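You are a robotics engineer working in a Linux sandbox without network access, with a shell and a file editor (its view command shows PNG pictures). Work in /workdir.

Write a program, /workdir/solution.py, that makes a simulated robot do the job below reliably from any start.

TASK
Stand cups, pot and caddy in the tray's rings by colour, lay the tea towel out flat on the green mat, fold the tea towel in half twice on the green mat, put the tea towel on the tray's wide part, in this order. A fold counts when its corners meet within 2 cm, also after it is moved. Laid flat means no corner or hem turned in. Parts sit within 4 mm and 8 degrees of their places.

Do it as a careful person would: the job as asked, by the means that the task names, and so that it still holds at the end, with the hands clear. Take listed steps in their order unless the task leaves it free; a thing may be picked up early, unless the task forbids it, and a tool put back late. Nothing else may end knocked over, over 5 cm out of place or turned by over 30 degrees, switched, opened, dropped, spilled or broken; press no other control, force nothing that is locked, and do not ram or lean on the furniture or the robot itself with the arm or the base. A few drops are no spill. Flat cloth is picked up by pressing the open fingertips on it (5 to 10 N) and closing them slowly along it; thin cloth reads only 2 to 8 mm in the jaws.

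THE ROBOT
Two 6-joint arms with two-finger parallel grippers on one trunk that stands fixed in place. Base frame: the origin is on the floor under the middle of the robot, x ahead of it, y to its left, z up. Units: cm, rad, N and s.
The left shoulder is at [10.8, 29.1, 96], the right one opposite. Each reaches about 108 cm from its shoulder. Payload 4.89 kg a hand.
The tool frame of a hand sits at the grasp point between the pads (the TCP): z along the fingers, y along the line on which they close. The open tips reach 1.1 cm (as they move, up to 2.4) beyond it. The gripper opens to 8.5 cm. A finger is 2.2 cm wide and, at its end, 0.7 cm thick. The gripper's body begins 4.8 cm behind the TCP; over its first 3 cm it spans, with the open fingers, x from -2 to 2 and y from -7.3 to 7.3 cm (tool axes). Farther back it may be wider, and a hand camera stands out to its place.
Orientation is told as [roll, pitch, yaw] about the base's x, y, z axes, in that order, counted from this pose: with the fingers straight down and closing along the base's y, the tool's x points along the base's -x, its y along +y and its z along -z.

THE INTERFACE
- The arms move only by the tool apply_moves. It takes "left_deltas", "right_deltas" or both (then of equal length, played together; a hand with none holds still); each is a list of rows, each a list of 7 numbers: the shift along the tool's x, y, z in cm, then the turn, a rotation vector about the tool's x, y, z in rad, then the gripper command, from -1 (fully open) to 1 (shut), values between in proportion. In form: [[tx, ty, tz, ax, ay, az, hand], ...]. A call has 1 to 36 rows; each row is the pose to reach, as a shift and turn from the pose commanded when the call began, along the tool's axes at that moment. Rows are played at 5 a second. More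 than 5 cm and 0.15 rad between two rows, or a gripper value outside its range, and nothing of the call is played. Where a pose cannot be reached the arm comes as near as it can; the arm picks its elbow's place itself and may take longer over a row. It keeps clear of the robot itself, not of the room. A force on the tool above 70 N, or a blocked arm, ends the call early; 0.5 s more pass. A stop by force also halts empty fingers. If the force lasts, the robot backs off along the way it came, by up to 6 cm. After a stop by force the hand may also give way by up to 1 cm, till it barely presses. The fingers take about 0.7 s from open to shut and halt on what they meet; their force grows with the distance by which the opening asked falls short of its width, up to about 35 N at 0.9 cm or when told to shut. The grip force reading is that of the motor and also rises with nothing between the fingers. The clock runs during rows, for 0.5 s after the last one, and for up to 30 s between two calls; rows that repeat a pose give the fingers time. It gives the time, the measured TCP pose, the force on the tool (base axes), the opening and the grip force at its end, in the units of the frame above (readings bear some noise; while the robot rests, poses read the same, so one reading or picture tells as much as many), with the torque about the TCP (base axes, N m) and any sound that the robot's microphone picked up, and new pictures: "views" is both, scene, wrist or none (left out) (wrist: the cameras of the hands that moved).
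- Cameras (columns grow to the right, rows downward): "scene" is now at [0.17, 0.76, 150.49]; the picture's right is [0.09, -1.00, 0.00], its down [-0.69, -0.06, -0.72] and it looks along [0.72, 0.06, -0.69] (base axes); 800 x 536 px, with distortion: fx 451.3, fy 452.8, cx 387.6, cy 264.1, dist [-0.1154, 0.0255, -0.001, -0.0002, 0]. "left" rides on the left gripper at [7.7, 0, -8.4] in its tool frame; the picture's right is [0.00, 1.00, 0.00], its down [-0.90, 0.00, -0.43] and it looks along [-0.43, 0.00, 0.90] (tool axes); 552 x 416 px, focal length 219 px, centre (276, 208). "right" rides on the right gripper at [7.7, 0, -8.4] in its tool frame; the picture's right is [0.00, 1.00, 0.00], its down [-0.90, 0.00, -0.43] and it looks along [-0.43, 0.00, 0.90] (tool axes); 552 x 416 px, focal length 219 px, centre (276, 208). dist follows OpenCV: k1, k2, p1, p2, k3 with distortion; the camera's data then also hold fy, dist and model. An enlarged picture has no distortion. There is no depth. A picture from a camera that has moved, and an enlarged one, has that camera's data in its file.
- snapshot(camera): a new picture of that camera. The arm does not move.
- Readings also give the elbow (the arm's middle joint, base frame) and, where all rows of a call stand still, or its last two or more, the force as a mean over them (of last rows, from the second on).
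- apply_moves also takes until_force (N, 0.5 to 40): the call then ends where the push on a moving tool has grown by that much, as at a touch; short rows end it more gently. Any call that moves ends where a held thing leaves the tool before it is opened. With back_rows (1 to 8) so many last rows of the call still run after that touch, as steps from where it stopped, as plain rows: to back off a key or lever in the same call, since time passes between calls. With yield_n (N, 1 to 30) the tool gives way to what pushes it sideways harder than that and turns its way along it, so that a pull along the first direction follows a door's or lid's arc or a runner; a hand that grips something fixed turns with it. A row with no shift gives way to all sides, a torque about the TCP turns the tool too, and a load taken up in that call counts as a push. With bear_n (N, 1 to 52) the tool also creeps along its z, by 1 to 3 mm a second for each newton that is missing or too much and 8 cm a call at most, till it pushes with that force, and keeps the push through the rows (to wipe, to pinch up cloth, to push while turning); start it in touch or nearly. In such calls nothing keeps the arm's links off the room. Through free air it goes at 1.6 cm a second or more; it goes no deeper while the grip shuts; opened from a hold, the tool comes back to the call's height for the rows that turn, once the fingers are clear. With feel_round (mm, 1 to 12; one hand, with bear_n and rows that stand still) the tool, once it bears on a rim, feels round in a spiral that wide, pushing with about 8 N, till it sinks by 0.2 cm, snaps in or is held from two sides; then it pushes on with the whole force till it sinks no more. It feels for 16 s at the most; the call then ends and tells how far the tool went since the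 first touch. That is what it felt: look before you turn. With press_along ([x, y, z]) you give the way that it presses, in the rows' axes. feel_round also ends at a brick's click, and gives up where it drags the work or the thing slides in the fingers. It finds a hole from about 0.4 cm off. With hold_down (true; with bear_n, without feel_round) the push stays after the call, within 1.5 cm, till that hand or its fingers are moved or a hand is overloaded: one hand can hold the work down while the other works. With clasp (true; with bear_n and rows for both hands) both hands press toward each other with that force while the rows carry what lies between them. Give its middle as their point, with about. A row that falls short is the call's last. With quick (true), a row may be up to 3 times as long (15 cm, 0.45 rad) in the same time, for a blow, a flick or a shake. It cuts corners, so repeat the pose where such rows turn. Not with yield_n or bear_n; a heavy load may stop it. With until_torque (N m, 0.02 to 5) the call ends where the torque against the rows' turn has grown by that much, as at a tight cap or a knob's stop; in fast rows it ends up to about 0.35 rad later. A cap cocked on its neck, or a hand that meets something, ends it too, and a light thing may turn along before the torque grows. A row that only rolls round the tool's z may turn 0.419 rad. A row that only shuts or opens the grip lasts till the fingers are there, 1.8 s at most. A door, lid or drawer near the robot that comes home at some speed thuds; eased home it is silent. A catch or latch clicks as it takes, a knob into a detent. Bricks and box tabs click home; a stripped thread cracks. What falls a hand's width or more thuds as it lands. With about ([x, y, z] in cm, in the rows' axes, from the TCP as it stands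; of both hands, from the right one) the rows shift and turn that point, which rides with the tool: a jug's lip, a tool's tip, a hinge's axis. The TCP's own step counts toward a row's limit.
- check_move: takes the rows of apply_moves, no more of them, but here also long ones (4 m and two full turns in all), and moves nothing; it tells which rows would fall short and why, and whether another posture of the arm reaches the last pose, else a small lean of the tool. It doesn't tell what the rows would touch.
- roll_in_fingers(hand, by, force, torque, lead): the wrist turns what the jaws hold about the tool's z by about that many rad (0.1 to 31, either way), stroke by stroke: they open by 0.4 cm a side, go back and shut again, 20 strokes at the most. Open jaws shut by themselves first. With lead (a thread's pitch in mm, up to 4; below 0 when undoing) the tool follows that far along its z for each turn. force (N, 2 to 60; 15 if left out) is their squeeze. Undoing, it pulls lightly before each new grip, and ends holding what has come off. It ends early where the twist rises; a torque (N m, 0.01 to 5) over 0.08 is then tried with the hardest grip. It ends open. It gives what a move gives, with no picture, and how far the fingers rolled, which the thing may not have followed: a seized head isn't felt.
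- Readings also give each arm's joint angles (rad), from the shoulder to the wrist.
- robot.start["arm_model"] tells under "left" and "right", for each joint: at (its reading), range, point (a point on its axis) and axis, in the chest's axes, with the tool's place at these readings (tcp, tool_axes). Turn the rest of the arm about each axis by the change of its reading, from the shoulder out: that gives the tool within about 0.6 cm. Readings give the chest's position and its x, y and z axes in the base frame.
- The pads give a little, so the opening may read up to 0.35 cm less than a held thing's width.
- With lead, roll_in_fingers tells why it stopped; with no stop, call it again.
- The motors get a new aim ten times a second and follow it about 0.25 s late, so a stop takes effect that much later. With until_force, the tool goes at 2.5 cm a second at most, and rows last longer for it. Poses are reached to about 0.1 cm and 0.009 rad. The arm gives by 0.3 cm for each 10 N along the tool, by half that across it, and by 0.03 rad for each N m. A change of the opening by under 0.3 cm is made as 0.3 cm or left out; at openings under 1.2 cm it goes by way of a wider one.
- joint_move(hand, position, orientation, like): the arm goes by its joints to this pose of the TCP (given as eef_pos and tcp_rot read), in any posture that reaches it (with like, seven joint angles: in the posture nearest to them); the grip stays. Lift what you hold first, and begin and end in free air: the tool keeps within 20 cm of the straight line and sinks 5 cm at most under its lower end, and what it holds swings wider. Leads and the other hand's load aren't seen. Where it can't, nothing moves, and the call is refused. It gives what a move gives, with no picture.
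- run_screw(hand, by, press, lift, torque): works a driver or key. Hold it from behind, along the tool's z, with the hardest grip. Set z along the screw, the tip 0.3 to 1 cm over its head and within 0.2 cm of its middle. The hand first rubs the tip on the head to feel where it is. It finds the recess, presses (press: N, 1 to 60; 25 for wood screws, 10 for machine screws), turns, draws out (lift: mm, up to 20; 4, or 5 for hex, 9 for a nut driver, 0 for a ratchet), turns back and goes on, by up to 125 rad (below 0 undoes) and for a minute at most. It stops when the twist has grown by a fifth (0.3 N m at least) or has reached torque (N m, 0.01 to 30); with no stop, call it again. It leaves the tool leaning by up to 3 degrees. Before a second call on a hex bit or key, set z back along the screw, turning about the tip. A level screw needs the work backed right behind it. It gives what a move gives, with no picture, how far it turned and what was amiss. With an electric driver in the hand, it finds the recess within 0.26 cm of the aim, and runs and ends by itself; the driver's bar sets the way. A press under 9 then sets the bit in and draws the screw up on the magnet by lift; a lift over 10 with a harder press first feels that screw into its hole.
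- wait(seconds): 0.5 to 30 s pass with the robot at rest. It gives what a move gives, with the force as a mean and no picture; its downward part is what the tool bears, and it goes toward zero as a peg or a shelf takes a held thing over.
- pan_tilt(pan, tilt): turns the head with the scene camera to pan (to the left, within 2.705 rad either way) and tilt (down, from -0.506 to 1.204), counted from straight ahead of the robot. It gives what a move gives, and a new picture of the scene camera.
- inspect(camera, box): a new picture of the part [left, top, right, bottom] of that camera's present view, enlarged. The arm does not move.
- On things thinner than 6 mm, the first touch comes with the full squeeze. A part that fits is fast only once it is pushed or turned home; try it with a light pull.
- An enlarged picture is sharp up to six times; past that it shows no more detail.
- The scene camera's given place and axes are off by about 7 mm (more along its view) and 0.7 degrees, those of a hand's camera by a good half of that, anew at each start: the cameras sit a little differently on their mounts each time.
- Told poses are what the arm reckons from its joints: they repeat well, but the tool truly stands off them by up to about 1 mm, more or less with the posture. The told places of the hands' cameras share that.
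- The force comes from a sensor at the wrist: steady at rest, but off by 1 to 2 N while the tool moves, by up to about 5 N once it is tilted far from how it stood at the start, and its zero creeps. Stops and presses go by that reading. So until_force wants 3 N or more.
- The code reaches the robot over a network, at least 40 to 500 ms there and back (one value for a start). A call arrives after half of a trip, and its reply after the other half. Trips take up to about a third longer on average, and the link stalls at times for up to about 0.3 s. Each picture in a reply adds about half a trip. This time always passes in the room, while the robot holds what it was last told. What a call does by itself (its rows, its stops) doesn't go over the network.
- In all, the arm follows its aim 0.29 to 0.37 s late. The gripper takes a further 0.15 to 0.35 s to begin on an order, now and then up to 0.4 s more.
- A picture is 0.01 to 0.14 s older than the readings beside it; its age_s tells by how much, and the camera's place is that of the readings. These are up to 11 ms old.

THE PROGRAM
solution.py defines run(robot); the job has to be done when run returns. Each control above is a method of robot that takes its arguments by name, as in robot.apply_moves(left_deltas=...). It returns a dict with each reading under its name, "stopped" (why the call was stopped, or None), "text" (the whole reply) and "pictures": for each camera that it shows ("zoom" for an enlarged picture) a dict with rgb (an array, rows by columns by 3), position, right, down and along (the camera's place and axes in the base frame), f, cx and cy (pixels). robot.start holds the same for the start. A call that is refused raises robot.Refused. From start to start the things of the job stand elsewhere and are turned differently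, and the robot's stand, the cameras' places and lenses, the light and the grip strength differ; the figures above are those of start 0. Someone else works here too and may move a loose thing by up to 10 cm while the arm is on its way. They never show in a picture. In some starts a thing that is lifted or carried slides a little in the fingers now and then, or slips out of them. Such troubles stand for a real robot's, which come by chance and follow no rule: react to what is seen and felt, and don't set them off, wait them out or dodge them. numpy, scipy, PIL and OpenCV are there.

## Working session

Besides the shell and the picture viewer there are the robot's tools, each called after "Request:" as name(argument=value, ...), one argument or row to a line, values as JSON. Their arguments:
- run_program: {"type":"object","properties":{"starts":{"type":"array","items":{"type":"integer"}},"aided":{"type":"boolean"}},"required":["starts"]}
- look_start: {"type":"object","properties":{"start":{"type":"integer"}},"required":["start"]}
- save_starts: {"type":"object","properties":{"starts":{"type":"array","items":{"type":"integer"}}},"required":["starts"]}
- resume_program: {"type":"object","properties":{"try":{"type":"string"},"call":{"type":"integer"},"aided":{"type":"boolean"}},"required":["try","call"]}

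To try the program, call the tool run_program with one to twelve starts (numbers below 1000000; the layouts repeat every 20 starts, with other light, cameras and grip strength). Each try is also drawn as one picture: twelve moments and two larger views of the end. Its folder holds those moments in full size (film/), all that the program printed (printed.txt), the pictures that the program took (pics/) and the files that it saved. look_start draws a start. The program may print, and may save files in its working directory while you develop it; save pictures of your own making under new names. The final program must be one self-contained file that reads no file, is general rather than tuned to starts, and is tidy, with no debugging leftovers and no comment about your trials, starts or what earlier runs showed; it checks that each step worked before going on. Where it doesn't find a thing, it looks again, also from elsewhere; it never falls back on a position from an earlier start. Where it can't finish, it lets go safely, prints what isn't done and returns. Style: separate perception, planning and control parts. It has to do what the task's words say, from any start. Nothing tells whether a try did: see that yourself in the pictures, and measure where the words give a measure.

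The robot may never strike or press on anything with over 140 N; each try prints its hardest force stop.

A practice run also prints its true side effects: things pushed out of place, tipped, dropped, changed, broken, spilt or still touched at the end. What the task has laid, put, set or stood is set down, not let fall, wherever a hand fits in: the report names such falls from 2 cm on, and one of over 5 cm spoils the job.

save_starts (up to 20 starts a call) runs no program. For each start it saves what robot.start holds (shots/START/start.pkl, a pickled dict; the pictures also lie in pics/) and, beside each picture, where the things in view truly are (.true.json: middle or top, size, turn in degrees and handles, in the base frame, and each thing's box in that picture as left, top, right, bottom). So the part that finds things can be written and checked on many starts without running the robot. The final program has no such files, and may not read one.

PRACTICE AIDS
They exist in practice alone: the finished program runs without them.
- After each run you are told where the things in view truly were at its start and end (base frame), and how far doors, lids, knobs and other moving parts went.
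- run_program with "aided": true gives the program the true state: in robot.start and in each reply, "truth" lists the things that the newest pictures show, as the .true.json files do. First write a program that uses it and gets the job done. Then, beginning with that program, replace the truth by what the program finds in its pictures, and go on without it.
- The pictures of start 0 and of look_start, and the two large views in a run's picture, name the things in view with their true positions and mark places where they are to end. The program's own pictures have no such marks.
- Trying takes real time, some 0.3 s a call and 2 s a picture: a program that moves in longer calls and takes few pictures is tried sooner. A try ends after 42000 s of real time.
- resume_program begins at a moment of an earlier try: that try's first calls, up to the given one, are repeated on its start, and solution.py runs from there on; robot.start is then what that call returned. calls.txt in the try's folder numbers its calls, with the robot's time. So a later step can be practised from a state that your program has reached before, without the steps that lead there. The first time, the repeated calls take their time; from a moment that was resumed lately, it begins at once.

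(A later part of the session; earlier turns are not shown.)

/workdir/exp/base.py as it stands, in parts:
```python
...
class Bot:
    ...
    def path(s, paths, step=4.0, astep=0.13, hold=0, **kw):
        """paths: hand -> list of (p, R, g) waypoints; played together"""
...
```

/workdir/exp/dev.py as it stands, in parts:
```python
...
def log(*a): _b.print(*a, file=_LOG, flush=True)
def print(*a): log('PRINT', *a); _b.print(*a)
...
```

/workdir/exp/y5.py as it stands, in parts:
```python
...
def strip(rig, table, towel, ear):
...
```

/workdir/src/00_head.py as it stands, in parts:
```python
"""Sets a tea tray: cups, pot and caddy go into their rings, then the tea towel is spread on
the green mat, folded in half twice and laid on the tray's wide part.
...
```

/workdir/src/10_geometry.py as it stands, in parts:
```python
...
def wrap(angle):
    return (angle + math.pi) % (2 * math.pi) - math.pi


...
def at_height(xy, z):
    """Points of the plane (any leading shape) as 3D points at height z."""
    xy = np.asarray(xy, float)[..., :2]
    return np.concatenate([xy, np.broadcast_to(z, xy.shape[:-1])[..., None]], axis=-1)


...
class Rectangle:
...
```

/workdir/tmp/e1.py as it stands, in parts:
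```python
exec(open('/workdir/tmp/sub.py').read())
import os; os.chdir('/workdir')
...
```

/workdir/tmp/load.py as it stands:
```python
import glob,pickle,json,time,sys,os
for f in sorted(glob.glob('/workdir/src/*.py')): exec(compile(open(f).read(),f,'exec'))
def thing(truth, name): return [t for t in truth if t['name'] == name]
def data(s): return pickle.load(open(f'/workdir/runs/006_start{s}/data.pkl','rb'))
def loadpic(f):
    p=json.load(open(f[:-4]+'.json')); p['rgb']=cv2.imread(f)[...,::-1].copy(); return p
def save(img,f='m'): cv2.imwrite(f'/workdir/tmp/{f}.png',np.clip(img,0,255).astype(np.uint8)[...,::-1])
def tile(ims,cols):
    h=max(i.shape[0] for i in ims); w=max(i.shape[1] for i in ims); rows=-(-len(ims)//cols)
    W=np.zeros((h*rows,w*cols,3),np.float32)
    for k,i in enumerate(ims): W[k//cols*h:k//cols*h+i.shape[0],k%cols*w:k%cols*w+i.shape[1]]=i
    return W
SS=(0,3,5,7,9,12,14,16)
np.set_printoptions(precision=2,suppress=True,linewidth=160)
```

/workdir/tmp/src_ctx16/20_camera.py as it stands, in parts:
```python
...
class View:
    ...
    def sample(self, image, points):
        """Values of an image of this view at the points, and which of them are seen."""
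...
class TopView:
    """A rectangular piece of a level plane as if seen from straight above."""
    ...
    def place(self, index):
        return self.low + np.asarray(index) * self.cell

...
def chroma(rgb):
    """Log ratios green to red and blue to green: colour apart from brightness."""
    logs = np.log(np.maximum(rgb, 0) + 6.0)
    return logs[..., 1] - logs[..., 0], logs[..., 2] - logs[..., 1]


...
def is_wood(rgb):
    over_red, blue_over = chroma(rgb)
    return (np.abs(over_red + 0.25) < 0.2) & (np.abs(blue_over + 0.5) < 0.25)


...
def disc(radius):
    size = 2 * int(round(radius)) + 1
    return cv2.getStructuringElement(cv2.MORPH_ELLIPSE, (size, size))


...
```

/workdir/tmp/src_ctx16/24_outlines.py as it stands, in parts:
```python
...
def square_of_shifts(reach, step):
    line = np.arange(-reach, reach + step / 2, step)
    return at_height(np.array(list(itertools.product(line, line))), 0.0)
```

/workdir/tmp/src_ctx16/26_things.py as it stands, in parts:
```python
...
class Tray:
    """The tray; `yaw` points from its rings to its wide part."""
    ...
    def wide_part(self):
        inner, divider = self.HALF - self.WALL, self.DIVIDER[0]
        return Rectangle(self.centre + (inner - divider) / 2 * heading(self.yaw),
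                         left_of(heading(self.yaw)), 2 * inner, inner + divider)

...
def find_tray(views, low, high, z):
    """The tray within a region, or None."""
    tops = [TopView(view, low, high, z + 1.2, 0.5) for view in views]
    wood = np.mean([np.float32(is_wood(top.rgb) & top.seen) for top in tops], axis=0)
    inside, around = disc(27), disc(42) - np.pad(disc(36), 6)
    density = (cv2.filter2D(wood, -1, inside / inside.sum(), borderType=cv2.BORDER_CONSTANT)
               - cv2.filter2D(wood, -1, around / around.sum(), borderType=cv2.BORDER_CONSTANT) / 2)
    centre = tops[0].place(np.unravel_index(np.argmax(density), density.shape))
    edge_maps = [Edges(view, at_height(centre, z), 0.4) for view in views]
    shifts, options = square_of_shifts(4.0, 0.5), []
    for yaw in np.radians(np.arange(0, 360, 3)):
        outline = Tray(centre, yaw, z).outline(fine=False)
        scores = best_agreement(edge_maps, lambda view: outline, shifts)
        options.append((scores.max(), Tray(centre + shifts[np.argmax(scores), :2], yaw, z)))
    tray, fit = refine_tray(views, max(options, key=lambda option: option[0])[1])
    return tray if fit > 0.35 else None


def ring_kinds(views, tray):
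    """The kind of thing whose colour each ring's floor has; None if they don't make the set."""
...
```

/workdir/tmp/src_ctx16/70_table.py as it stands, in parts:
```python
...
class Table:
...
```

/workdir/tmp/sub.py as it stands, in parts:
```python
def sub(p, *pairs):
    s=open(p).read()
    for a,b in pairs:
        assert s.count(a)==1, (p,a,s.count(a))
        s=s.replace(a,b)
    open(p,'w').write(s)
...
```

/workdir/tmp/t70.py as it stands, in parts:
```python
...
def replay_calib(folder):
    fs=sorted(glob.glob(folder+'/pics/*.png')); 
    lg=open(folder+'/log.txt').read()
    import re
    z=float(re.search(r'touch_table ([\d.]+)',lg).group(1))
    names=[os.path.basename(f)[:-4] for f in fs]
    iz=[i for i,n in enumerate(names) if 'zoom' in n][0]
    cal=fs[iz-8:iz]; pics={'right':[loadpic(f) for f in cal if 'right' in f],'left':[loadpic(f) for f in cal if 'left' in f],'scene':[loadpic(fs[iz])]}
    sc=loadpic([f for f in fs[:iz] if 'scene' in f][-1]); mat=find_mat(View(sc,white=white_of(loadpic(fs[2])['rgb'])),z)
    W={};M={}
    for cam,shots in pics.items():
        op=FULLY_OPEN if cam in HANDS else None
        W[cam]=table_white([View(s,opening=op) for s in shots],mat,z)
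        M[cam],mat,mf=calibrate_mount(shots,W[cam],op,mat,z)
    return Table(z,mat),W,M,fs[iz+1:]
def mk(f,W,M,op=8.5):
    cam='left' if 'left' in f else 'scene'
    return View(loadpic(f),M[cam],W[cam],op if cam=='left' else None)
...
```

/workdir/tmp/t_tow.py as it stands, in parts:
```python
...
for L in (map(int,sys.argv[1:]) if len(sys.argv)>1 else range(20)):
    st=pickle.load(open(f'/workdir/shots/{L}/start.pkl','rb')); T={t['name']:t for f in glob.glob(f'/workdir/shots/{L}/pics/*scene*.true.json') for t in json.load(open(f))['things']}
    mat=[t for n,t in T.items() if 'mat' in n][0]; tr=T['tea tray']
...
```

View /workdir/tmp/m.png

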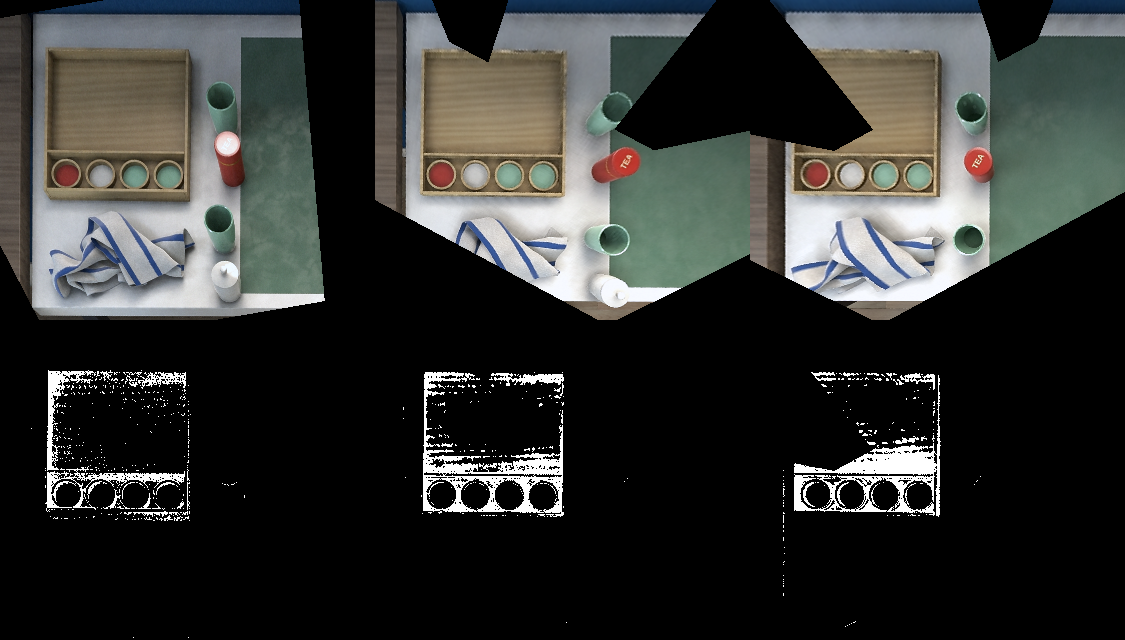

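```bash
cd /workdir; cat > tmp/t71.py <<'E'
__name__='x'; exec(open('/workdir/tmp/t70.py').read())
out=[]
for fo in sorted(glob.glob('/workdir/runs/0[23]*_start*')):
    if len(glob.glob(fo+'/pics/*.png'))<16 or not os.path.exists(fo+'/log.txt') or 'touch_table' not in open(fo+'/log.txt').read(): continue
    L=int(fo.split('start')[1])%20
    try: table,W,M,rest=replay_calib(fo)
    except Exception as e: print(fo,'skip',repr(e)); continue
    T={t['name']:t for f in glob.glob(f'/workdir/shots/{L}/pics/*scene*.true.json') for t in json.load(open(f))['things']}; tr=T['tea tray']
    tray=Tray(np.array(tr['centre'][:2]),math.radians(tr['yaw']),table.z)
    out.append(dict(fo=fo,z=table.z,mat=table.mat.__dict__,W=W,M=M,rest=rest,tray=tray.__dict__))
    s=''
    for f in rest[:2]:
        v=mk(f,W,M); c,seen=v.sample(v.rgb,at_height(tray.wide_part.centre+square_of_shifts(8,1)[:,:2],table.z+.6)); a,b=chroma(c[seen])
        s+=f' | r {np.percentile(a,[5,50,95])} b {np.percentile(b,[5,50,95])}'
    print(os.path.basename(fo),s)
pickle.dump(out,open('/workdir/tmp/calibs.pkl','wb'))
E
python3 tmp/t71.py
```

```text
026_start22  | r [-0.13 -0.11 -0.09] b [-0.27 -0.25 -0.22] | r [-0.14 -0.12 -0.09] b [-0.28 -0.25 -0.22]
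026_start23  | r [-0.17 -0.15 -0.13] b [-0.28 -0.26 -0.24] | r [-0.15 -0.13 -0.12] b [-0.29 -0.26 -0.24]
026_start24  | r [-0.15 -0.13 -0.11] b [-0.29 -0.27 -0.24] | r [-0.15 -0.12 -0.11] b [-0.28 -0.24 -0.2 ]
026_start26  | r [-0.17 -0.15 -0.13] b [-0.31 -0.29 -0.27] | r [-0.15 -0.14 -0.13] b [-0.3  -0.27 -0.25]
026_start29  | r [-0.14 -0.11 -0.09] b [-0.26 -0.23 -0.21] | r [-0.15 -0.13 -0.1 ] b [-0.27 -0.24 -0.21]
026_start32  | r [-0.15 -0.13 -0.11] b [-0.3  -0.27 -0.24] | r [-0.15 -0.13 -0.12] b [-0.31 -0.27 -0.24]
026_start35  | r [-0.13 -0.11 -0.09] b [-0.25 -0.22 -0.18] | r [-0.13 -0.12 -0.1 ] b [-0.25 -0.22 -0.2 ]
026_start37  | r [-0.15 -0.12 -0.08] b [-0.26 -0.23 -0.19] | r [-0.13 -0.11 -0.09] b [-0.26 -0.23 -0.2 ]
026_start47  | r [-0.16 -0.14 -0.13] b [-0.29 -0.27 -0.24] | r [-0.15 -0.13 -0.12] b [-0.3  -0.26 -0.23]
026_start51  | r [-0.13 -0.1  -0.08] b [-0.27 -0.24 -0.21] | r [-0.13 -0.11 -0.09] b [-0.28 -0.25 -0.21]
026_start53  | r [-0.14 -0.12 -0.1 ] b [-0.26 -0.22 -0.19] | r [-0.13 -0.12 -0.1 ] b [-0.24 -0.21 -0.19]
026_start56  | r [-0.16 -0.14 -0.12] b [-0.29 -0.26 -0.24] | r [-0.15 -0.13 -0.12] b [-0.29 -0.26 -0.23]
038_start60  | r [-0.14 -0.13 -0.11] b [-0.28 -0.25 -0.23] | r [-0.14 -0.13 -0.12] b [-0.26 -0.23 -0.2 ]
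038_start61  | r [-0.16 -0.14 -0.12] b [-0.29 -0.25 -0.23] | r [-0.14 -0.13 -0.11] b [-0.29 -0.26 -0.23]
038_start62  | r [-0.13 -0.09 -0.07] b [-0.26 -0.22 -0.2 ] | r [-0.12 -0.1  -0.08] b [-0.24 -0.21 -0.19]
038_start63  | r [-0.16 -0.14 -0.12] b [-0.29 -0.27 -0.25] | r [-0.15 -0.13 -0.11] b [-0.3  -0.26 -0.22]
038_start64  | r [-0.16 -0.14 -0.13] b [-0.29 -0.27 -0.24] | r [-0.15 -0.13 -0.11] b [-0.3  -0.27 -0.24]
038_start65  | r [-0.16 -0.14 -0.12] b [-0.31 -0.26 -0.22] | r [-0.13 -0.12 -0.1 ] b [-0.24 -0.22 -0.2 ]
038_start66  | r [-0.16 -0.14 -0.11] b [-0.3  -0.26 -0.18] | r [-0.17 -0.15 -0.13] b [-0.31 -0.28 -0.25]
038_start67  | r [-0.17 -0.15 -0.13] b [-0.31 -0.29 -0.26] | r [-0.16 -0.13 -0.11] b [-0.33 -0.29 -0.26]
038_start68  | r [-0.18 -0.16 -0.14] b [-0.31 -0.28 -0.26] | r [-0.16 -0.14 -0.12] b [-0.32 -0.29 -0.26]
038_start69  | r [-0.14 -0.12 -0.09] b [-0.27 -0.24 -0.21] | r [-0.13 -0.12 -0.1 ] b [-0.28 -0.25 -0.22]
038_start70  | r [-0.13 -0.1  -0.07] b [-0.24 -0.21 -0.18] | r [-0.13 -0.11 -0.09] b [-0.25 -0.22 -0.2 ]
038_start71  | r [-0.15 -0.13 -0.11] b [-0.27 -0.24 -0.22] | r [-0.14 -0.13 -0.11] b [-0.27 -0.25 -0.23]
```

```bash
cd /workdir; cat > tmp/e2.py <<'E'
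exec(open('/workdir/tmp/sub.py').read())
sub('/workdir/src/20_camera.py',("(np.abs(over_red + 0.25) < 0.2) & (np.abs(blue_over + 0.5) < 0.25)","(np.abs(over_red + 0.2) < 0.17) & (np.abs(blue_over + 0.42) < 0.28)"))
sub('/workdir/src/26_things.py',("square_of_shifts(4.0, 0.5), []","square_of_shifts(6.0, 0.5), []"))
E
python3 tmp/e2.py; cat > tmp/t72.py <<'E'
__name__='x'; exec(open('/workdir/tmp/t70.py').read())
for d in pickle.load(open('/workdir/tmp/calibs.pkl','rb')):
    table=Table(d['z'],Rectangle(**d['mat'])); true=Tray(**d['tray']); views=[mk(f,d['W'],d['M']) for f in d['rest'][:3]]
    s=''
    for vs in (views,views[:1]):
        t0=time.time(); low,high=table.tray_side
        tops = [TopView(view, low, high, table.z + 1.2, 0.5) for view in vs]
        wood = np.mean([np.float32(is_wood(top.rgb) & top.seen) for top in tops], axis=0)
        inside, around = disc(27), disc(42) - np.pad(disc(36), 6)
        density = (cv2.filter2D(wood, -1, inside / inside.sum(), borderType=cv2.BORDER_CONSTANT)- cv2.filter2D(wood, -1, around / around.sum(), borderType=cv2.BORDER_CONSTANT) / 2)
        centre = tops[0].place(np.unravel_index(np.argmax(density), density.shape))
        t=find_tray(vs,low,high,table.z)
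        s+=f" | rough {centre-true.centre} "+(f"{t.centre-true.centre} {math.degrees(wrap(t.yaw-true.yaw)):.1f} {[k.name for k in ring_kinds(vs,t) or []]}" if t else 'NONE')+f' {time.time()-t0:.0f}s'
    print(os.path.basename(d['fo']),s,flush=True)
E
python3 tmp/t72.py
```

```text
026_start22  | rough [ 1.88 -0.84] [0.14 0.08] -0.3 ['cup', 'cup', 'pot', 'caddy'] 4s | rough [1.88 0.66] [0.16 0.06] -0.3 ['cup', 'cup', 'pot', 'caddy'] 1s
026_start23  | rough [-0.49 -0.94] [ 0.07 -0.12] -0.1 ['cup', 'cup', 'pot', 'caddy'] 4s | rough [0.01 1.06] [ 0.07 -0.11] -0.1 ['cup', 'cup', 'pot', 'caddy'] 1s
026_start24  | rough [-1.01 -0.63] [-0.22  0.05] 0.7 ['cup', 'cup', 'pot', 'caddy'] 4s | rough [-0.51  1.37] [-0.28  0.09] 0.6 ['cup', 'cup', 'pot', 'caddy'] 1s
026_start26  | rough [ 1.91 -0.87] [-0.07 -0.05] -0.1 ['cup', 'cup', 'pot', 'caddy'] 4s | rough [ 1.91 -0.37] [-0.03 -0.08] -0.1 ['cup', 'cup', 'pot', 'caddy'] 1s
026_start29  | rough [ 1.95 -0.82] [-0.03 -0.02] 0.1 ['cup', 'cup', 'pot', 'caddy'] 4s | rough [1.95 0.18] [-0.04 -0.02] 0.1 ['cup', 'cup', 'pot', 'caddy'] 1s
026_start32  | rough [-1.72 -1.3 ] [-0.23  0.01] 0.2 ['cup', 'cup', 'pot', 'caddy'] 4s | rough [-2.22 -1.3 ] [-0.26 -0.  ] 0.2 ['cup', 'cup', 'pot', 'caddy'] 1s
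026_start35  | rough [ 1.95 -0.6 ] [0.15 0.03] -0.5 ['cup', 'cup', 'pot', 'caddy'] 4s | rough [1.95 0.9 ] [0.16 0.04] -0.5 ['cup', 'cup', 'pot', 'caddy'] 1s
026_start37  | rough [-0.35 -1.78] [ 0.08 -0.19] 0.2 ['cup', 'cup', 'pot', 'caddy'] 4s | rough [-0.35 -0.78] [ 0.1  -0.22] 0.3 ['cup', 'cup', 'pot', 'caddy'] 1s
026_start47  | rough [ 1.86 -0.52] [-0.1   0.14] 0.5 ['cup', 'cup', 'pot', 'caddy'] 4s | rough [ 1.86 -0.02] [-0.14  0.13] 0.5 ['cup', 'cup', 'pot', 'caddy'] 1s
026_start51  | rough [ 2.1  -0.91] [0.15 0.11] -0.3 ['cup', 'cup', 'pot', 'caddy'] 4s | rough [2.1  1.09] [0.17 0.12] -0.2 ['cup', 'cup', 'pot', 'caddy'] 1s
026_start53  | rough [ 1.76 -0.98] [-0.03  0.05] 0.0 ['cup', 'cup', 'pot', 'caddy'] 4s | rough [1.76 0.02] [-0.05  0.05] 0.0 ['cup', 'cup', 'pot', 'caddy'] 1s
026_start56  | rough [-0.07 -0.28] [0.27 0.06] -0.4 ['cup', 'cup', 'pot', 'caddy'] 4s | rough [0.43 1.22] [0.29 0.07] -0.5 ['cup', 'cup', 'pot', 'caddy'] 2s
038_start60  | rough [ 0.07 -1.93] [ 0.09 -0.2 ] -0.4 ['cup', 'cup', 'pot', 'caddy'] 4s | rough [ 0.07 -0.43] [ 0.06 -0.19] -0.4 ['cup', 'cup', 'pot', 'caddy'] 1s
038_start61  | rough [ 1.84 -1.15] [ 0.06 -0.09] 0.1 ['cup', 'cup', 'pot', 'caddy'] 4s | rough [ 1.84 -0.15] [ 0.09 -0.1 ] 0.1 ['cup', 'cup', 'pot', 'caddy'] 2s
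038_start62  | rough [ 1.87 -1.44] [0.19 0.02] -0.4 ['cup', 'cup', 'pot', 'caddy'] 4s | rough [2.37 1.06] [ 0.27 -0.07] -0.4 ['cup', 'cup', 'pot', 'caddy'] 1s
038_start63  | rough [-1.05 -0.57] [-0.32 -0.2 ] 0.3 ['cup', 'cup', 'pot', 'caddy'] 4s | rough [-0.05  0.93] [-0.36 -0.19] 0.3 ['cup', 'cup', 'pot', 'caddy'] 1s
038_start64  | rough [-0.59 -0.25] [ 0.07 -0.12] 0.1 ['cup', 'cup', 'pot', 'caddy'] 4s | rough [-0.09  1.25] [ 0.09 -0.13] 0.1 ['cup', 'cup', 'pot', 'caddy'] 1s
038_start65  | rough [ 1.89 -0.5 ] [-0.44 -0.43] -2.1 ['cup', 'cup', 'pot', 'caddy'] 4s | rough [ 2.89 -6.  ] [-0.82 -0.23] 0.2 [] 1s
038_start66  | rough [ 1.72 -0.62] [0.12 0.17] 0.1 ['cup', 'cup', 'pot', 'caddy'] 4s | rough [2.22 0.88] [0.09 0.2 ] 0.1 ['cup', 'cup', 'pot', 'caddy'] 1s
038_start67  | rough [ 1.94 -1.19] [ 0.02 -0.07] 0.4 ['cup', 'cup', 'pot', 'caddy'] 4s | rough [1.94 0.81] [-0.03 -0.06] 0.5 ['cup', 'cup', 'pot', 'caddy'] 2s
038_start68  | rough [ 2.03 -1.21] [0.03 0.02] -0.1 ['cup', 'cup', 'pot', 'caddy'] 4s | rough [ 2.03 -0.21] [-0.06  0.05] -0.1 ['cup', 'cup', 'pot', 'caddy'] 1s
038_start69  | rough [ 1.96 -0.79] [0.02 0.02] 0.1 ['cup', 'cup', 'pot', 'caddy'] 4s | rough [ 1.96 -0.29] [0.03 0.01] 0.0 ['cup', 'cup', 'pot', 'caddy'] 2s
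038_start70  | rough [ 2.02 -1.38] [ 0.06 -0.09] 0.3 ['cup', 'cup', 'pot', 'caddy'] 4s | rough [2.02 0.62] [ 0.09 -0.11] 0.3 ['cup', 'cup', 'pot', 'caddy'] 2s
038_start71  | rough [ 1.93 -0.93] [-0.14  0.12] -0.1 ['cup', 'cup', 'pot', 'caddy'] 4s | rough [1.93 1.07] [-0.16  0.12] -0.1 ['cup', 'cup', 'pot', 'caddy'] 1s
```

```bash
cd /workdir; grep -v " pic " runs/038_start60/log.txt | cut -c1-330 | sed -n 20,110p
```

```text
 26 real   62 t  46.1 n11 l [83.95, 12.86, 99.94] [-0.   -0.15  0.5 ] F[0.7, 0.1, 0.5] w8.53 g0.0 
   > refine_tray (array([95.09, 37.4 ]), np.float64(0.9), 'err [ 0.09 -0.2 ] -0.4')
   > survey_tea_set [('cup', array([75.89, 15.61, 72.02]), 0.82, 'err [ 0.09 -0.09  0.02] tilt 0'), ('cup', array([94.57, 15.7 , 72.02]), 0.77, 'err [ 0.17 -0.1   0.02] tilt 0'), ('pot', array([66.03, 18.41, 72.02]), 0.61, 'err [ 0.03 -0.19  0.02] tilt 0'), ('caddy', array([85.31, 15.61, 72.02]), 0.9, 'err [ 0.11 -0.09  0.02] ti
   > plan_carry (np.float64(1.0928531210930732), Grasp(yaw=np.float64(2.6645352591003757e-15), lean=np.float64(0.3999999999999998), lift=0.0), Grasp(yaw=np.float64(2.6645352591003757e-15), lean=np.float64(0.3999999999999998), lift=0.0))
 28 real   85 t  54.9 n8 l [85.03, 15.64, 83.44] [-0.   -0.41  0.  ] F[0.3, -0.8, 1.3] w6.53 g0.0 
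   > refine_thing caddy [85.2  15.59 72.02] from [85.31 15.61 72.02] 0.91 err [-0.   -0.11  0.02] tilt 0
 30 real   90 t  59.5 n18 l [84.84, 15.64, 76.14] [ 0.01 -0.4  -0.01] F[-0.1, -0.8, 0.5] w6.53 g0.0 
 31 real   92 t  61.7 n1 l [84.83, 15.64, 76.16] [ 0.01 -0.4  -0.01] F[-0.5, -0.5, 1.1] w4.9 g20.4 
 32 real   95 t  63.6 n6 l [84.8, 15.57, 83.31] [-0.  -0.4  0. ] F[0.4, -0.3, 0.5] w4.83 g20.4 
 33 real   99 t  66.6 n15 l [99.24, 38.49, 83.36] [-0.  -0.4  0. ] F[0.7, 0.2, 0.6] w4.22 g0.2 stopped in row 11 (left hand): the held thing left the tool; the comma
PRINT Looking again: stopped in row 11 (left hand): the held thing left the tool; the commanded pose is now the measured one.
 34 real  100 t  68.1 n1 l [99.24, 38.46, 83.39] [-0.  -0.4  0. ] F[0.3, 0.5, 0.7] w6.19 g0.1 
 35 real  103 t  70.1 n6 l [99.24, 38.43, 93.99] [-0.  -0.4  0. ] F[0.3, 0.3, 0.9] w6.19 g0.0 
 36 real  106 t  73.6 n14 l [48.01, 62.12, 104.02] [-0.01  0.   -0.  ] F[0.3, -0.7, -1.0] w8.53 g0.1 
 38 real  111 t  77.2 n12 l [83.42, 32.55, 99.83] [ 0.01 -0.15 -0.15] F[-0.4, -0.7, 0.3] w8.53 g0.2 
 40 real  114 t  80.3 n11 l [85.28, 11.37, 99.92] [ 0.   -0.14  0.85] F[0.9, -0.1, -1.0] w8.53 g0.1 
   > refine_tray (array([95.08, 37.4 ]), np.float64(0.88), 'err [ 0.08 -0.2 ] -0.3')
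   > survey_tea_set [('cup', array([75.85, 15.6 , 72.02]), 0.79, 'err [ 0.05 -0.1   0.02] tilt 0'), ('cup', array([94.54, 15.69, 72.02]), 0.79, 'err [ 0.14 -0.11  0.02] tilt 0'), ('pot', array([66.04, 18.44, 72.02]), 0.57, 'err [ 0.04 -0.16  0.02] tilt 0')]
PRINT Looking again: no caddy was found within reach.
 42 real  123 t  85.2 n1 l [85.27, 11.36, 99.96] [ 0.   -0.14  0.85] F[0.8, -0.2, -0.2] w8.53 g0.2 
 43 real  127 t  89.1 n16 l [47.92, 61.9, 104.11] [ 0. -0. -0.] F[0.4, -0.8, -0.2] w8.53 g0.1 
 45 real  131 t  92.5 n12 l [85.41, 36.16, 99.77] [ 0.   -0.14 -0.85] F[-0.8, -0.3, -0.2] w8.53 g0.0 
 47 real  135 t  95.7 n11 l [83.4, 14.76, 99.95] [-0.   -0.15  0.15] F[0.5, 0.0, -0.5] w8.53 g0.1 
   > refine_tray (array([95.1 , 37.39]), np.float64(0.91), 'err [ 0.1  -0.21] -0.4')
   > survey_tea_set [('cup', array([75.85, 15.61, 72.02]), 0.82, 'err [ 0.05 -0.09  0.02] tilt 0'), ('cup', array([94.55, 15.69, 72.02]), 0.78, 'err [ 0.15 -0.11  0.02] tilt 0'), ('pot', array([66.04, 18.43, 72.02]), 0.55, 'err [ 0.04 -0.17  0.02] tilt 0')]
PRINT Looking again: no caddy was found within reach.
 49 real  146 t 100.8 n1 l [83.41, 14.78, 99.94] [-0.   -0.15  0.15] F[0.4, -0.5, -0.3] w8.53 g0.1 
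 50 real  150 t 104.5 n15 l [47.96, 62.07, 103.98] [-0.   -0.01  0.  ] F[0.6, -0.9, -0.1] w8.53 g0.1 
 52 real  154 t 108.1 n12 l [83.96, 34.41, 99.71] [ 0.   -0.15 -0.5 ] F[0.6, -0.7, -0.1] w8.53 g0.0 
 54 real  158 t 111.3 n11 l [84.02, 12.88, 99.91] [ 0.   -0.15  0.5 ] F[0.2, 0.1, 0.3] w8.53 g0.1 
   > refine_tray (array([95.1, 37.4]), np.float64(0.9), 'err [ 0.1 -0.2] -0.3')
   > survey_tea_set [('cup', array([75.89, 15.62, 72.02]), 0.81, 'err [ 0.09 -0.08  0.02] tilt 0'), ('cup', array([94.54, 15.7 , 72.02]), 0.79, 'err [ 0.14 -0.1   0.02] tilt 0'), ('pot', array([66.05, 18.42, 72.02]), 0.63, 'err [ 0.05 -0.18  0.02] tilt 0')]
PRINT Looking again: no caddy was found within reach.
 56 real  167 t 116.2 n1 l [84.02, 12.89, 99.92] [ 0.   -0.15  0.5 ] F[0.1, -0.1, 0.0] w8.53 g0.0 
 57 real  171 t 119.9 n15 l [47.86, 61.92, 104.09] [ 0. -0.  0.] F[0.9, -1.0, 0.3] w8.53 g0.1 
 59 real  175 t 123.4 n12 l [83.37, 32.45, 99.91] [ 0.   -0.15 -0.15] F[0.1, -0.5, 0.8] w8.53 g0.0 
 61 real  179 t 126.6 n11 l [85.16, 11.29, 99.98] [-0.   -0.15  0.85] F[0.2, -0.6, 1.0] w8.53 g0.1 
   > refine_tray (array([95.09, 37.4 ]), np.float64(0.88), 'err [ 0.09 -0.2 ] -0.3')
   > survey_tea_set [('cup', array([75.88, 15.6 , 72.02]), 0.81, 'err [ 0.08 -0.1   0.02] tilt 0'), ('cup', array([94.55, 15.68, 72.02]), 0.8, 'err [ 0.15 -0.12  0.02] tilt 0'), ('pot', array([66.03, 18.43, 72.02]), 0.59, 'err [ 0.03 -0.17  0.02] tilt 0')]
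PRINT Looking again: no caddy was found within reach.
 63 real  187 t 131.4 n1 l [85.15, 11.31, 99.99] [-0.   -0.15  0.84] F[0.2, -0.3, 1.1] w8.53 g0.0 
 64 real  191 t 135.4 n16 l [47.84, 61.89, 104.05] [ 0.   -0.    0.01] F[0.2, -0.4, -0.2] w8.53 g0.0 
 66 real  196 t 138.8 n12 l [85.27, 35.92, 99.78] [-0.01 -0.15 -0.85] F[-0.5, -1.0, -0.5] w8.53 g0.0 
 68 real  199 t 142.0 n11 l [83.28, 14.87, 99.92] [ 0.01 -0.15  0.15] F[0.1, -0.3, 0.0] w8.53 g0.0 
   > refine_tray (array([95.09, 37.4 ]), np.float64(0.91), 'err [ 0.09 -0.2 ] -0.4')
   > survey_tea_set [('cup', array([75.86, 15.61, 72.02]), 0.81, 'err [ 0.06 -0.09  0.02] tilt 0'), ('cup', array([94.57, 15.69, 72.02]), 0.78, 'err [ 0.17 -0.11  0.02] tilt 0'), ('pot', array([66.04, 18.42, 72.02]), 0.55, 'err [ 0.04 -0.18  0.02] tilt 0')]
PRINT Looking again: no caddy was found within reach.
 70 real  208 t 146.9 n1 l [83.28, 14.87, 99.93] [ 0.01 -0.15  0.15] F[0.4, -0.4, 0.1] w8.53 g0.0 
 71 real  211 t 150.6 n15 l [48.11, 62.1, 103.66] [-0.01 -0.01  0.  ] F[0.5, -1.5, -0.4] w8.53 g0.0 
 73 real  216 t 154.2 n12 l [83.81, 34.25, 99.71] [-0.   -0.14 -0.5 ] F[0.0, -0.1, 0.2] w8.53 g0.1 
 75 real  219 t 157.4 n11 l [83.96, 12.91, 99.81] [ 0.   -0.15  0.5 ] F[1.0, -0.3, 0.4] w8.53 g0.1 
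   > refine_tray (array([95.09, 37.39]), np.float64(0.89), 'err [ 0.09 -0.21] -0.4')
   > survey_tea_set [('cup', array([75.86, 15.61, 72.02]), 0.82, 'err [ 0.06 -0.09  0.02] tilt 0'), ('cup', array([94.57, 15.7 , 72.02]), 0.78, 'err [ 0.17 -0.1   0.02] tilt 0'), ('pot', array([66.04, 18.41, 72.02]), 0.63, 'err [ 0.04 -0.19  0.02] tilt 0')]
PRINT Looking again: no caddy was found within reach.
 77 real  228 t 162.3 n1 l [83.95, 12.94, 99.81] [ 0.   -0.15  0.5 ] F[0.5, -0.1, 0.1] w8.53 g0.1 
 78 real  231 t 166.0 n15 l [47.96, 61.88, 103.91] [-0.   -0.01  0.  ] F[0.8, -0.7, 0.2] w8.53 g0.1 
 80 real  236 t 169.4 n12 l [83.38, 32.5, 99.69] [ 0.   -0.14 -0.15] F[-0.7, -0.9, 0.0] w8.53 g0.1 
 82 real  239 t 172.8 n11 l [85.2, 11.38, 99.95] [-0.   -0.15  0.85] F[-0.1, -0.3, -0.5] w8.53 g0.0 
   > refine_tray (array([95.1 , 37.41]), np.float64(0.89), 'err [ 0.1  -0.19] -0.3')
   > survey_tea_set [('cup', array([75.88, 15.61, 72.02]), 0.81, 'err [ 0.08 -0.09  0.02] tilt 0'), ('cup', array([94.55, 15.69, 72.02]), 0.78, 'err [ 0.15 -0.11  0.02] tilt 0'), ('pot', array([66.03, 18.42, 72.02]), 0.51, 'err [ 0.03 -0.18  0.02] tilt 0')]
PRINT Looking again: no caddy was found within reach.
 84 real  247 t 177.6 n1 l [85.2, 11.39, 99.95] [-0.   -0.15  0.85] F[0.1, -0.3, -0.7] w8.53 g0.0 
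 85 real  251 t 181.6 n16 l [48.09, 62.02, 104.08] [0. 0. 0.] F[0.2, -0.8, 0.0] w8.53 g0.1 
 87 real  255 t 185.2 n12 l [85.18, 35.89, 99.96] [ 0.   -0.15 -0.85] F[0.1, -0.6, -1.1] w8.53 g0.0 
 89 real  258 t 188.3 n11 l [83.32, 14.85, 99.9] [ 0.01 -0.15  0.14] F[0.6, 0.5, -0.3] w8.53 g0.0 
   > refine_tray (array([95.1 , 37.39]), np.float64(0.91), 'err [ 0.1  -0.21] -0.3')
   > survey_tea_set [('cup', array([75.87, 15.62, 72.02]), 0.82, 'err [ 0.07 -0.08  0.02] tilt 0'), ('cup', array([94.57, 15.7 , 72.02]), 0.78, 'err [ 0.17 -0.1   0.02] tilt 0'), ('pot', array([66.05, 18.44, 72.02]), 0.53, 'err [ 0.05 -0.16  0.02] tilt 0'), ('caddy', array([100.91,  32.67,  72.62]), 0.44, 'err [-0.39  0.77  0.52
   > plan_carry (np.float64(1.0909619644887223), Grasp(yaw=np.float64(2.6645352591003757e-15), lean=np.float64(0.3999999999999998), lift=0.0), Grasp(yaw=np.float64(2.6645352591003757e-15), lean=np.float64(0.3999999999999998), lift=0.0))
 91 real  269 t 195.4 n9 l [100.57, 32.69, 83.35] [-0.01 -0.4   0.01] F[0.7, -0.3, 1.1] w6.53 g0.1 
   > refine_thing caddy [100.98  32.42  72.62] from [100.91  32.67  72.62] 0.43 err [-0.32  0.52  0.52] tilt 89
 93 real  274 t 199.9 n17 l [100.66, 32.48, 76.76] [ 0.  -0.4  0. ] F[0.7, 0.0, 0.6] w6.53 g0.1 
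 94 real  277 t 201.9 n1 l [100.66, 32.49, 76.78] [ 0.  -0.4 -0. ] F[0.2, -0.1, 1.3] w4.9 g20.6 
 95 real  280 t 203.9 n6 l [100.58, 32.41, 83.3] [ 0.  -0.4  0. ] F[-0.2, -0.6, -0.4] w4.9 g20.3 
 96 real  284 t 206.2 n8 l [105.01, 47.52, 83.4] [ 0.  -0.4  0. ] F[0.5, 0.4, 0.4] w4.9 g20.0 
   > refine_thing caddy [105.36  47.05  78.11] from [105.36  47.52  79.27] 0.4 err [-0.34 -0.55 -0.49] tilt 89
   > refine_tray (array([95.11, 37.35]), np.float64(0.92), 'err [ 0.11 -0.25] -0.5')
 98 real  288 t 208.6 n6 l [105.1, 47.38, 78.63] [ 0.   -0.4  -0.01] F[0.7, -0.5, 0.0] w4.9 g19.9 
   > refine_thing caddy [105.45  47.77  73.34] from [105.45  47.38  74.5 ] 0.45 err [-0.35  0.37 -0.46] tilt 89
   > refine_tray (array([95.09, 37.36]), np.float64(0.92), 'err [ 0.09 -0.24] -0.4')
100 real  293 t 211.7 n16 l [104.95, 47.45, 77.46] [ 0.  -0.4  0. ] F[0.6, 0.1, 1.5] w4.9 g20.5 stopped in row 11 (left hand): the force on the tool changed by as muc
101 real  341 t 229.0 n2 l [104.66, 46.98, 76.86] [-0.   -0.41  0.  ] F[0.3, -1.2, 7.8] w4.9 g20.9 
102 real  344 t 230.8 n1 l [104.66, 46.98, 76.85] [-0.01 -0.41  0.  ] F[0.7, 0.2, 0.7] w5.47 g0.0 
103 real  346 t 232.7 n6 l [104.61, 47.01, 82.93] [-0.  -0.4  0. ] F[0.6, -0.3, 0.9] w5.47 g0.1 
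   > plan_carry (np.float64(0.9008888888888891), Grasp(yaw=np.float64(2.6645352591003757e-15), lean=np.float64(0.09999999999999976), lift=0.0), Grasp(yaw=np.float64(2.6645352591003757e-15), lean=np.float64(0.09999999999999976), lift=0.0))
104 real  351 t 236.7 n13 l [65.96, 18.49, 83.13] [ 0.  -0.1  0. ] F[0.6, 0.3, 0.2] w7.07 g0.1 
   > refine_thing pot [66.03 18.43 72.02] from [66.05 18.44 72.02] 0.64 err [ 0.03 -0.17  0.02] tilt 0
106 real  355 t 241.4 n18 l [65.91, 18.41, 76.02] [ 0.  -0.1  0. ] F[0.7, -0.8, 0.0] w7.07 g0.1 
107 real  358 t 243.5 n1 l [65.9, 18.41, 76.04] [ 0.  -0.1  0. ] F[0.6, -0.4, -0.1] w5.37 g20.4 
108 real  361 t 245.5 n6 l [65.98, 18.53, 83.14] [-0.01 -0.1   0.  ] F[0.5, -0.2, -1.7] w5.37 g20.3 
109 real  366 t 249.7 n17 l [98.46, 47.4, 83.23] [ 0.  -0.1  0. ] F[-0.1, -0.9, -1.2] w5.37 g20.1 
   > refine_thing pot [98.54 47.35 79.18] from [98.54 47.41 79.28] 0.63 err [ 0.04 -0.15  0.08] tilt 0
```

```bash
cd /workdir; python3 - <<'E'
import glob,re,ast,numpy as np
np.set_printoptions(precision=1,suppress=True,linewidth=200)
for f in sorted(glob.glob('runs/038_start*/log.txt')):
    print(f.split('/')[1])
    for l in open(f):
        m=re.search(r'(FLAT|HALF|PACKET|TRAY) (\(.*\))',l)
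        if m:
            c,o,t=ast.literal_eval(m.group(2)); c=np.array(c)
            if m.group(1)=='FLAT': print('  FLAT z',c[:,2]-72,'top',round(t-72,1),'c0',c[0,:2]-c[:,:2].mean(0),'c1',c[1,:2]-c[:,:2].mean(0))
            elif m.group(1)=='HALF':
                print('  HALF',' '.join(str(c[a]-c[b] if c[a,2]>c[b,2] else c[b]-c[a]) for a,b in ((0,3),(1,2))),'top',round(t-72,1))
            else:
                o=np.argsort(c[:,2]); d=np.linalg.norm(c[:,None]-c,axis=2).max()
                print('  '+m.group(1),o,' '.join(str(x) for x in c[o]-[*c[o[0],:2],72]),'max %.1f'%d,'top',round(t-72,1))
        elif 'PRINT' in l: print('   ',l.strip()[:110])
E
ls runs/*/drops.pkl
```

```text
038_start60
    PRINT Looking again: stopped in row 11 (left hand): the held thing left the tool; the commanded pose is now th
    PRINT Looking again: no caddy was found within reach.
    PRINT Looking again: no caddy was found within reach.
    PRINT Looking again: no caddy was found within reach.
    PRINT Looking again: no caddy was found within reach.
    PRINT Looking again: no caddy was found within reach.
    PRINT Looking again: no caddy was found within reach.
    PRINT Looking again: no caddy was found within reach.
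    PRINT Looking again: no caddy was found within reach.
    PRINT Stopped: not all of the cups, pot and caddy could be stood in their rings. Not done: stand cups, pot and
038_start61
  FLAT z [0.1 0.1 0.1 0.2] top 1.0 c0 [-14.4 -21.8] c1 [ 14.7 -21.3]
  HALF [-0.3 -0.2  0.1] [0.9 0.2 0.1] top 1.1
  PACKET [1 2 0 3] [0.  0.  0.2] [0.8 0.2 0.2] [1.2 0.9 0.8] [0.2 0.6 0.8] max 1.6 top 2.3
  TRAY [2 1 3 0] [0.  0.  0.7] [0.2 0.3 0.8] [-0.7  0.   1.3] [0.7 0.4 1.4] max 1.5 top 2.6
    PRINT Done.
038_start62
    PRINT Looking again: the tray and its rings were not found.
    PRINT Looking again: the towel is not between the fingers.
  FLAT z [0.1 0.1 0.1 2.2] top 2.2 c0 [-13.9 -22.3] c1 [ 15.4 -20.5]
  HALF [0.7 0.2 0. ] [0.7 0.7 0.2] top 1.4
  PACKET [1 2 0 3] [0.  0.  0.1] [0.7 0.6 0.1] [1.  0.3 0.8] [0.4 0.7 1.7] max 1.8 top 2.4
  TRAY [2 1 0 3] [0.  0.  0.7] [ 0.1 -0.3  0.8] [ 0.4 -0.3  1.4] [-1.1 -0.5  2.7] max 2.3 top 2.7
    PRINT Done.
038_start63
    PRINT Looking again: stopped in row 3 (right hand): the held thing left the tool; the commanded pose is now th
    PRINT Looking again: stopped in row 3 (right hand): the held thing left the tool; the commanded pose is now th
  FLAT z [0.1 1.6 0.8 0.3] top 1.6 c0 [ 14.3 -21.9] c1 [-14.7 -21.3]
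  HALF [ 0.2 -0.4  0.7] [0.6 0.4 1.8] top 1.9
    PRINT Beginning anew with the towel: stopped in row 3 (right hand): the held thing left the tool; the commande
    PRINT Looking again: the towel is not between the fingers.
    PRINT Looking again: the towel is not between the fingers.
  FLAT z [0.4 0.1 0.1 0.2] top 0.7 c0 [14.8 21.7] c1 [-14.6  21.4]
  HALF [ 0.1 -2.7  0.9] [-0.8 -0.4  0. ] top 1.3
    PRINT Beginning anew with the towel: stopped in row 4 (right hand): the held thing left the tool; the commande
    PRINT Looking again: the towel is not between the fingers.
    PRINT Looking again: the towel is not between the fingers.
  FLAT z [0.4 0.8 0.1 0.7] top 0.9 c0 [14.2 22.2] c1 [-14.7  20.8]
  HALF [-0.3  0.2  0.8] [-0.8 -0.8  0.4] top 1.6
  PACKET [0 3 2 1] [0.  0.  0.1] [-0.5  0.   0.6] [0.2 0.5 0.7] [-0.9  0.8  1.3] max 1.7 top 2.4
  TRAY [0 2 3 1] [0.  0.  0.7] [2.4 1.8 1.2] [3.  0.7 1.5] [2.4 0.  2.5] max 3.2 top 2.9
    PRINT Done.
038_start64
    PRINT Looking again: the caddy is no longer where it was.
  FLAT z [0.1 0.1 0.1 0.1] top 0.6 c0 [-14.4 -21.9] c1 [ 14.8 -21.3]
  HALF [-0.6 -0.2  0.2] [-0.9 -0.2  0.1] top 1.1
  PACKET [2 1 0 3] [0.  0.  0.1] [-0.7 -0.2  0.2] [-0.5 -0.3  0.7] [-1.8 -0.5  0.9] max 2.0 top 2.0
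  TRAY [1 2 0 3] [0.  0.  0.7] [-1.2  0.   0.7] [0.2 0.4 1.1] [ 0.8 -1.3  1.3] max 2.5 top 3.4
    PRINT Done.
038_start65
    PRINT Looking again: the right camera does not show the mat's edges clearly.
    PRINT Looking again: the cup is no longer where it was.
    PRINT Looking again: no pot was found within reach.
  FLAT z [0.1 0.1 0.1 0.2] top 0.8 c0 [-14.5 -21.7] c1 [ 14.7 -21.5]
  HALF [ 0.3 -0.6  0.4] [-0.4 -0.1  0.1] top 1.1
  PACKET [2 1 0 3] [0.  0.  0.1] [-0.4 -0.1  0.2] [-0.7  0.   0.8] [-0.7  0.5  0.9] max 1.2 top 1.7
  TRAY [2 1 0 3] [0.  0.  0.7] [-0.1  0.9  0.8] [ 0.1 -1.3  2.4] [-0.5 -1.3  2.5] max 2.8 top 3.3
    PRINT Done.
038_start66
  FLAT z [0.1 0.1 0.2 0.3] top 0.6 c0 [14.7 21.7] c1 [-14.8  21.8]
  HALF [ 0.1 -0.3  0.2] [-0.1 -0.3  0.2] top 0.9
  PACKET [0 3 2 1] [0.  0.  0.1] [ 0.  -0.3  0.3] [-0.1 -0.6  0.4] [-0.4 -0.3  0.6] max 0.7 top 1.5
  TRAY [0 2 3 1] [0.  0.  0.7] [-0.1 -1.   0.9] [ 0.3 -0.3  0.9] [-1.  -1.4  1.1] max 1.8 top 3.4
    PRINT Done.
038_start67
  FLAT z [0.7 0.1 0.1 0.1] top 0.8 c0 [-13.5 -22.3] c1 [ 15.6 -21. ]
  HALF [0.1 0.  0.9] [-0.4 -0.5  0.1] top 1.0
  PACKET [1 2 0 3] [0.  0.  0.1] [0.4 0.5 0.1] [0.3 0.2 0.5] [-0.4  0.   0.9] max 1.2 top 2.1
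  TRAY [0 2 1 3] [0.  0.  0.7] [-0.8  2.3  0.7] [-0.5  2.4  0.9] [-1.2 -0.4  0.9] max 2.9 top 3.8
    PRINT Done.
038_start68
  FLAT z [0.1 0.1 0.1 0.1] top 0.8 c0 [14.6 21.8] c1 [-14.5  21.8]
  HALF [-0.2 -0.3  0.1] [-0.6 -0.2  0.3] top 1.0
  PACKET [0 2 3 1] [0.  0.  0.1] [0.2 0.  0.2] [-0.1 -0.2  0.2] [-0.9 -0.2  0.6] max 1.2 top 2.1
  TRAY [0 1 2 3] [0.  0.  0.7] [ 0.4 -0.6  0.7] [ 2.1 -0.3  0.7] [1.9 0.2 0.7] max 2.1 top 2.5
    PRINT Done.
038_start69
    PRINT Looking again: the towel is not between the fingers.
  FLAT z [0.2 0.1 1.1 0.1] top 1.3 c0 [ 14.2 -21.9] c1 [-14.6 -21.4]
  HALF [ 0.2 -0.6  0.2] [ 0.6 -0.1  0.3] top 1.1
  PACKET [3 0 1 2] [0.  0.  0.1] [ 0.2 -0.5  0.2] [-1.4 -0.9  1.2] [-1.2 -1.3  1.6] max 2.3 top 2.1
  TRAY [3 0 1 2] [0.  0.  0.7] [ 0.8 -0.8  0.8] [-0.6 -1.1  1.6] [-0.5 -1.4  2.3] max 2.2 top 2.9
    PRINT Done.
038_start70
    PRINT Looking again: the tray and its rings were not found.
    PRINT Looking again: the tray and its rings were not found.
    PRINT Looking again: the tray and its rings were not found.
    PRINT Looking again: the tray and its rings were not found.
    PRINT Looking again: the tray and its rings were not found.
    PRINT Looking again: the tray and its rings were not found.
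    PRINT Looking again: the tray and its rings were not found.
    PRINT Looking again: the tray and its rings were not found.
    PRINT Looking again: the tray and its rings were not found.
    PRINT Looking again: the tray and its rings were not found.
    PRINT Stopped: not all of the cups, pot and caddy could be stood in their rings. Not done: stand cups, pot and
038_start71
    PRINT Looking again: the cup is no longer where it was.
  FLAT z [0.1 0.1 0.1 0.3] top 0.8 c0 [14.6 22. ] c1 [-14.8  21.5]
  HALF [-0.1 -0.2  0.2] [-0.4 -0.4  0.1] top 1.0
  PACKET [0 3 1 2] [0.  0.  0.3] [-0.2 -0.1  0.5] [-1.3  0.1  0.7] [0.  0.1 0.9] max 1.4 top 1.5
  TRAY [0 3 1 2] [0.  0.  0.7] [ 1.1 -0.5  1. ] [-0.8 -0.7  1.1] [ 1.6 -0.4  1.4] max 2.4 top 3.0
    PRINT Done.
runs/021_start22/drops.pkl
```

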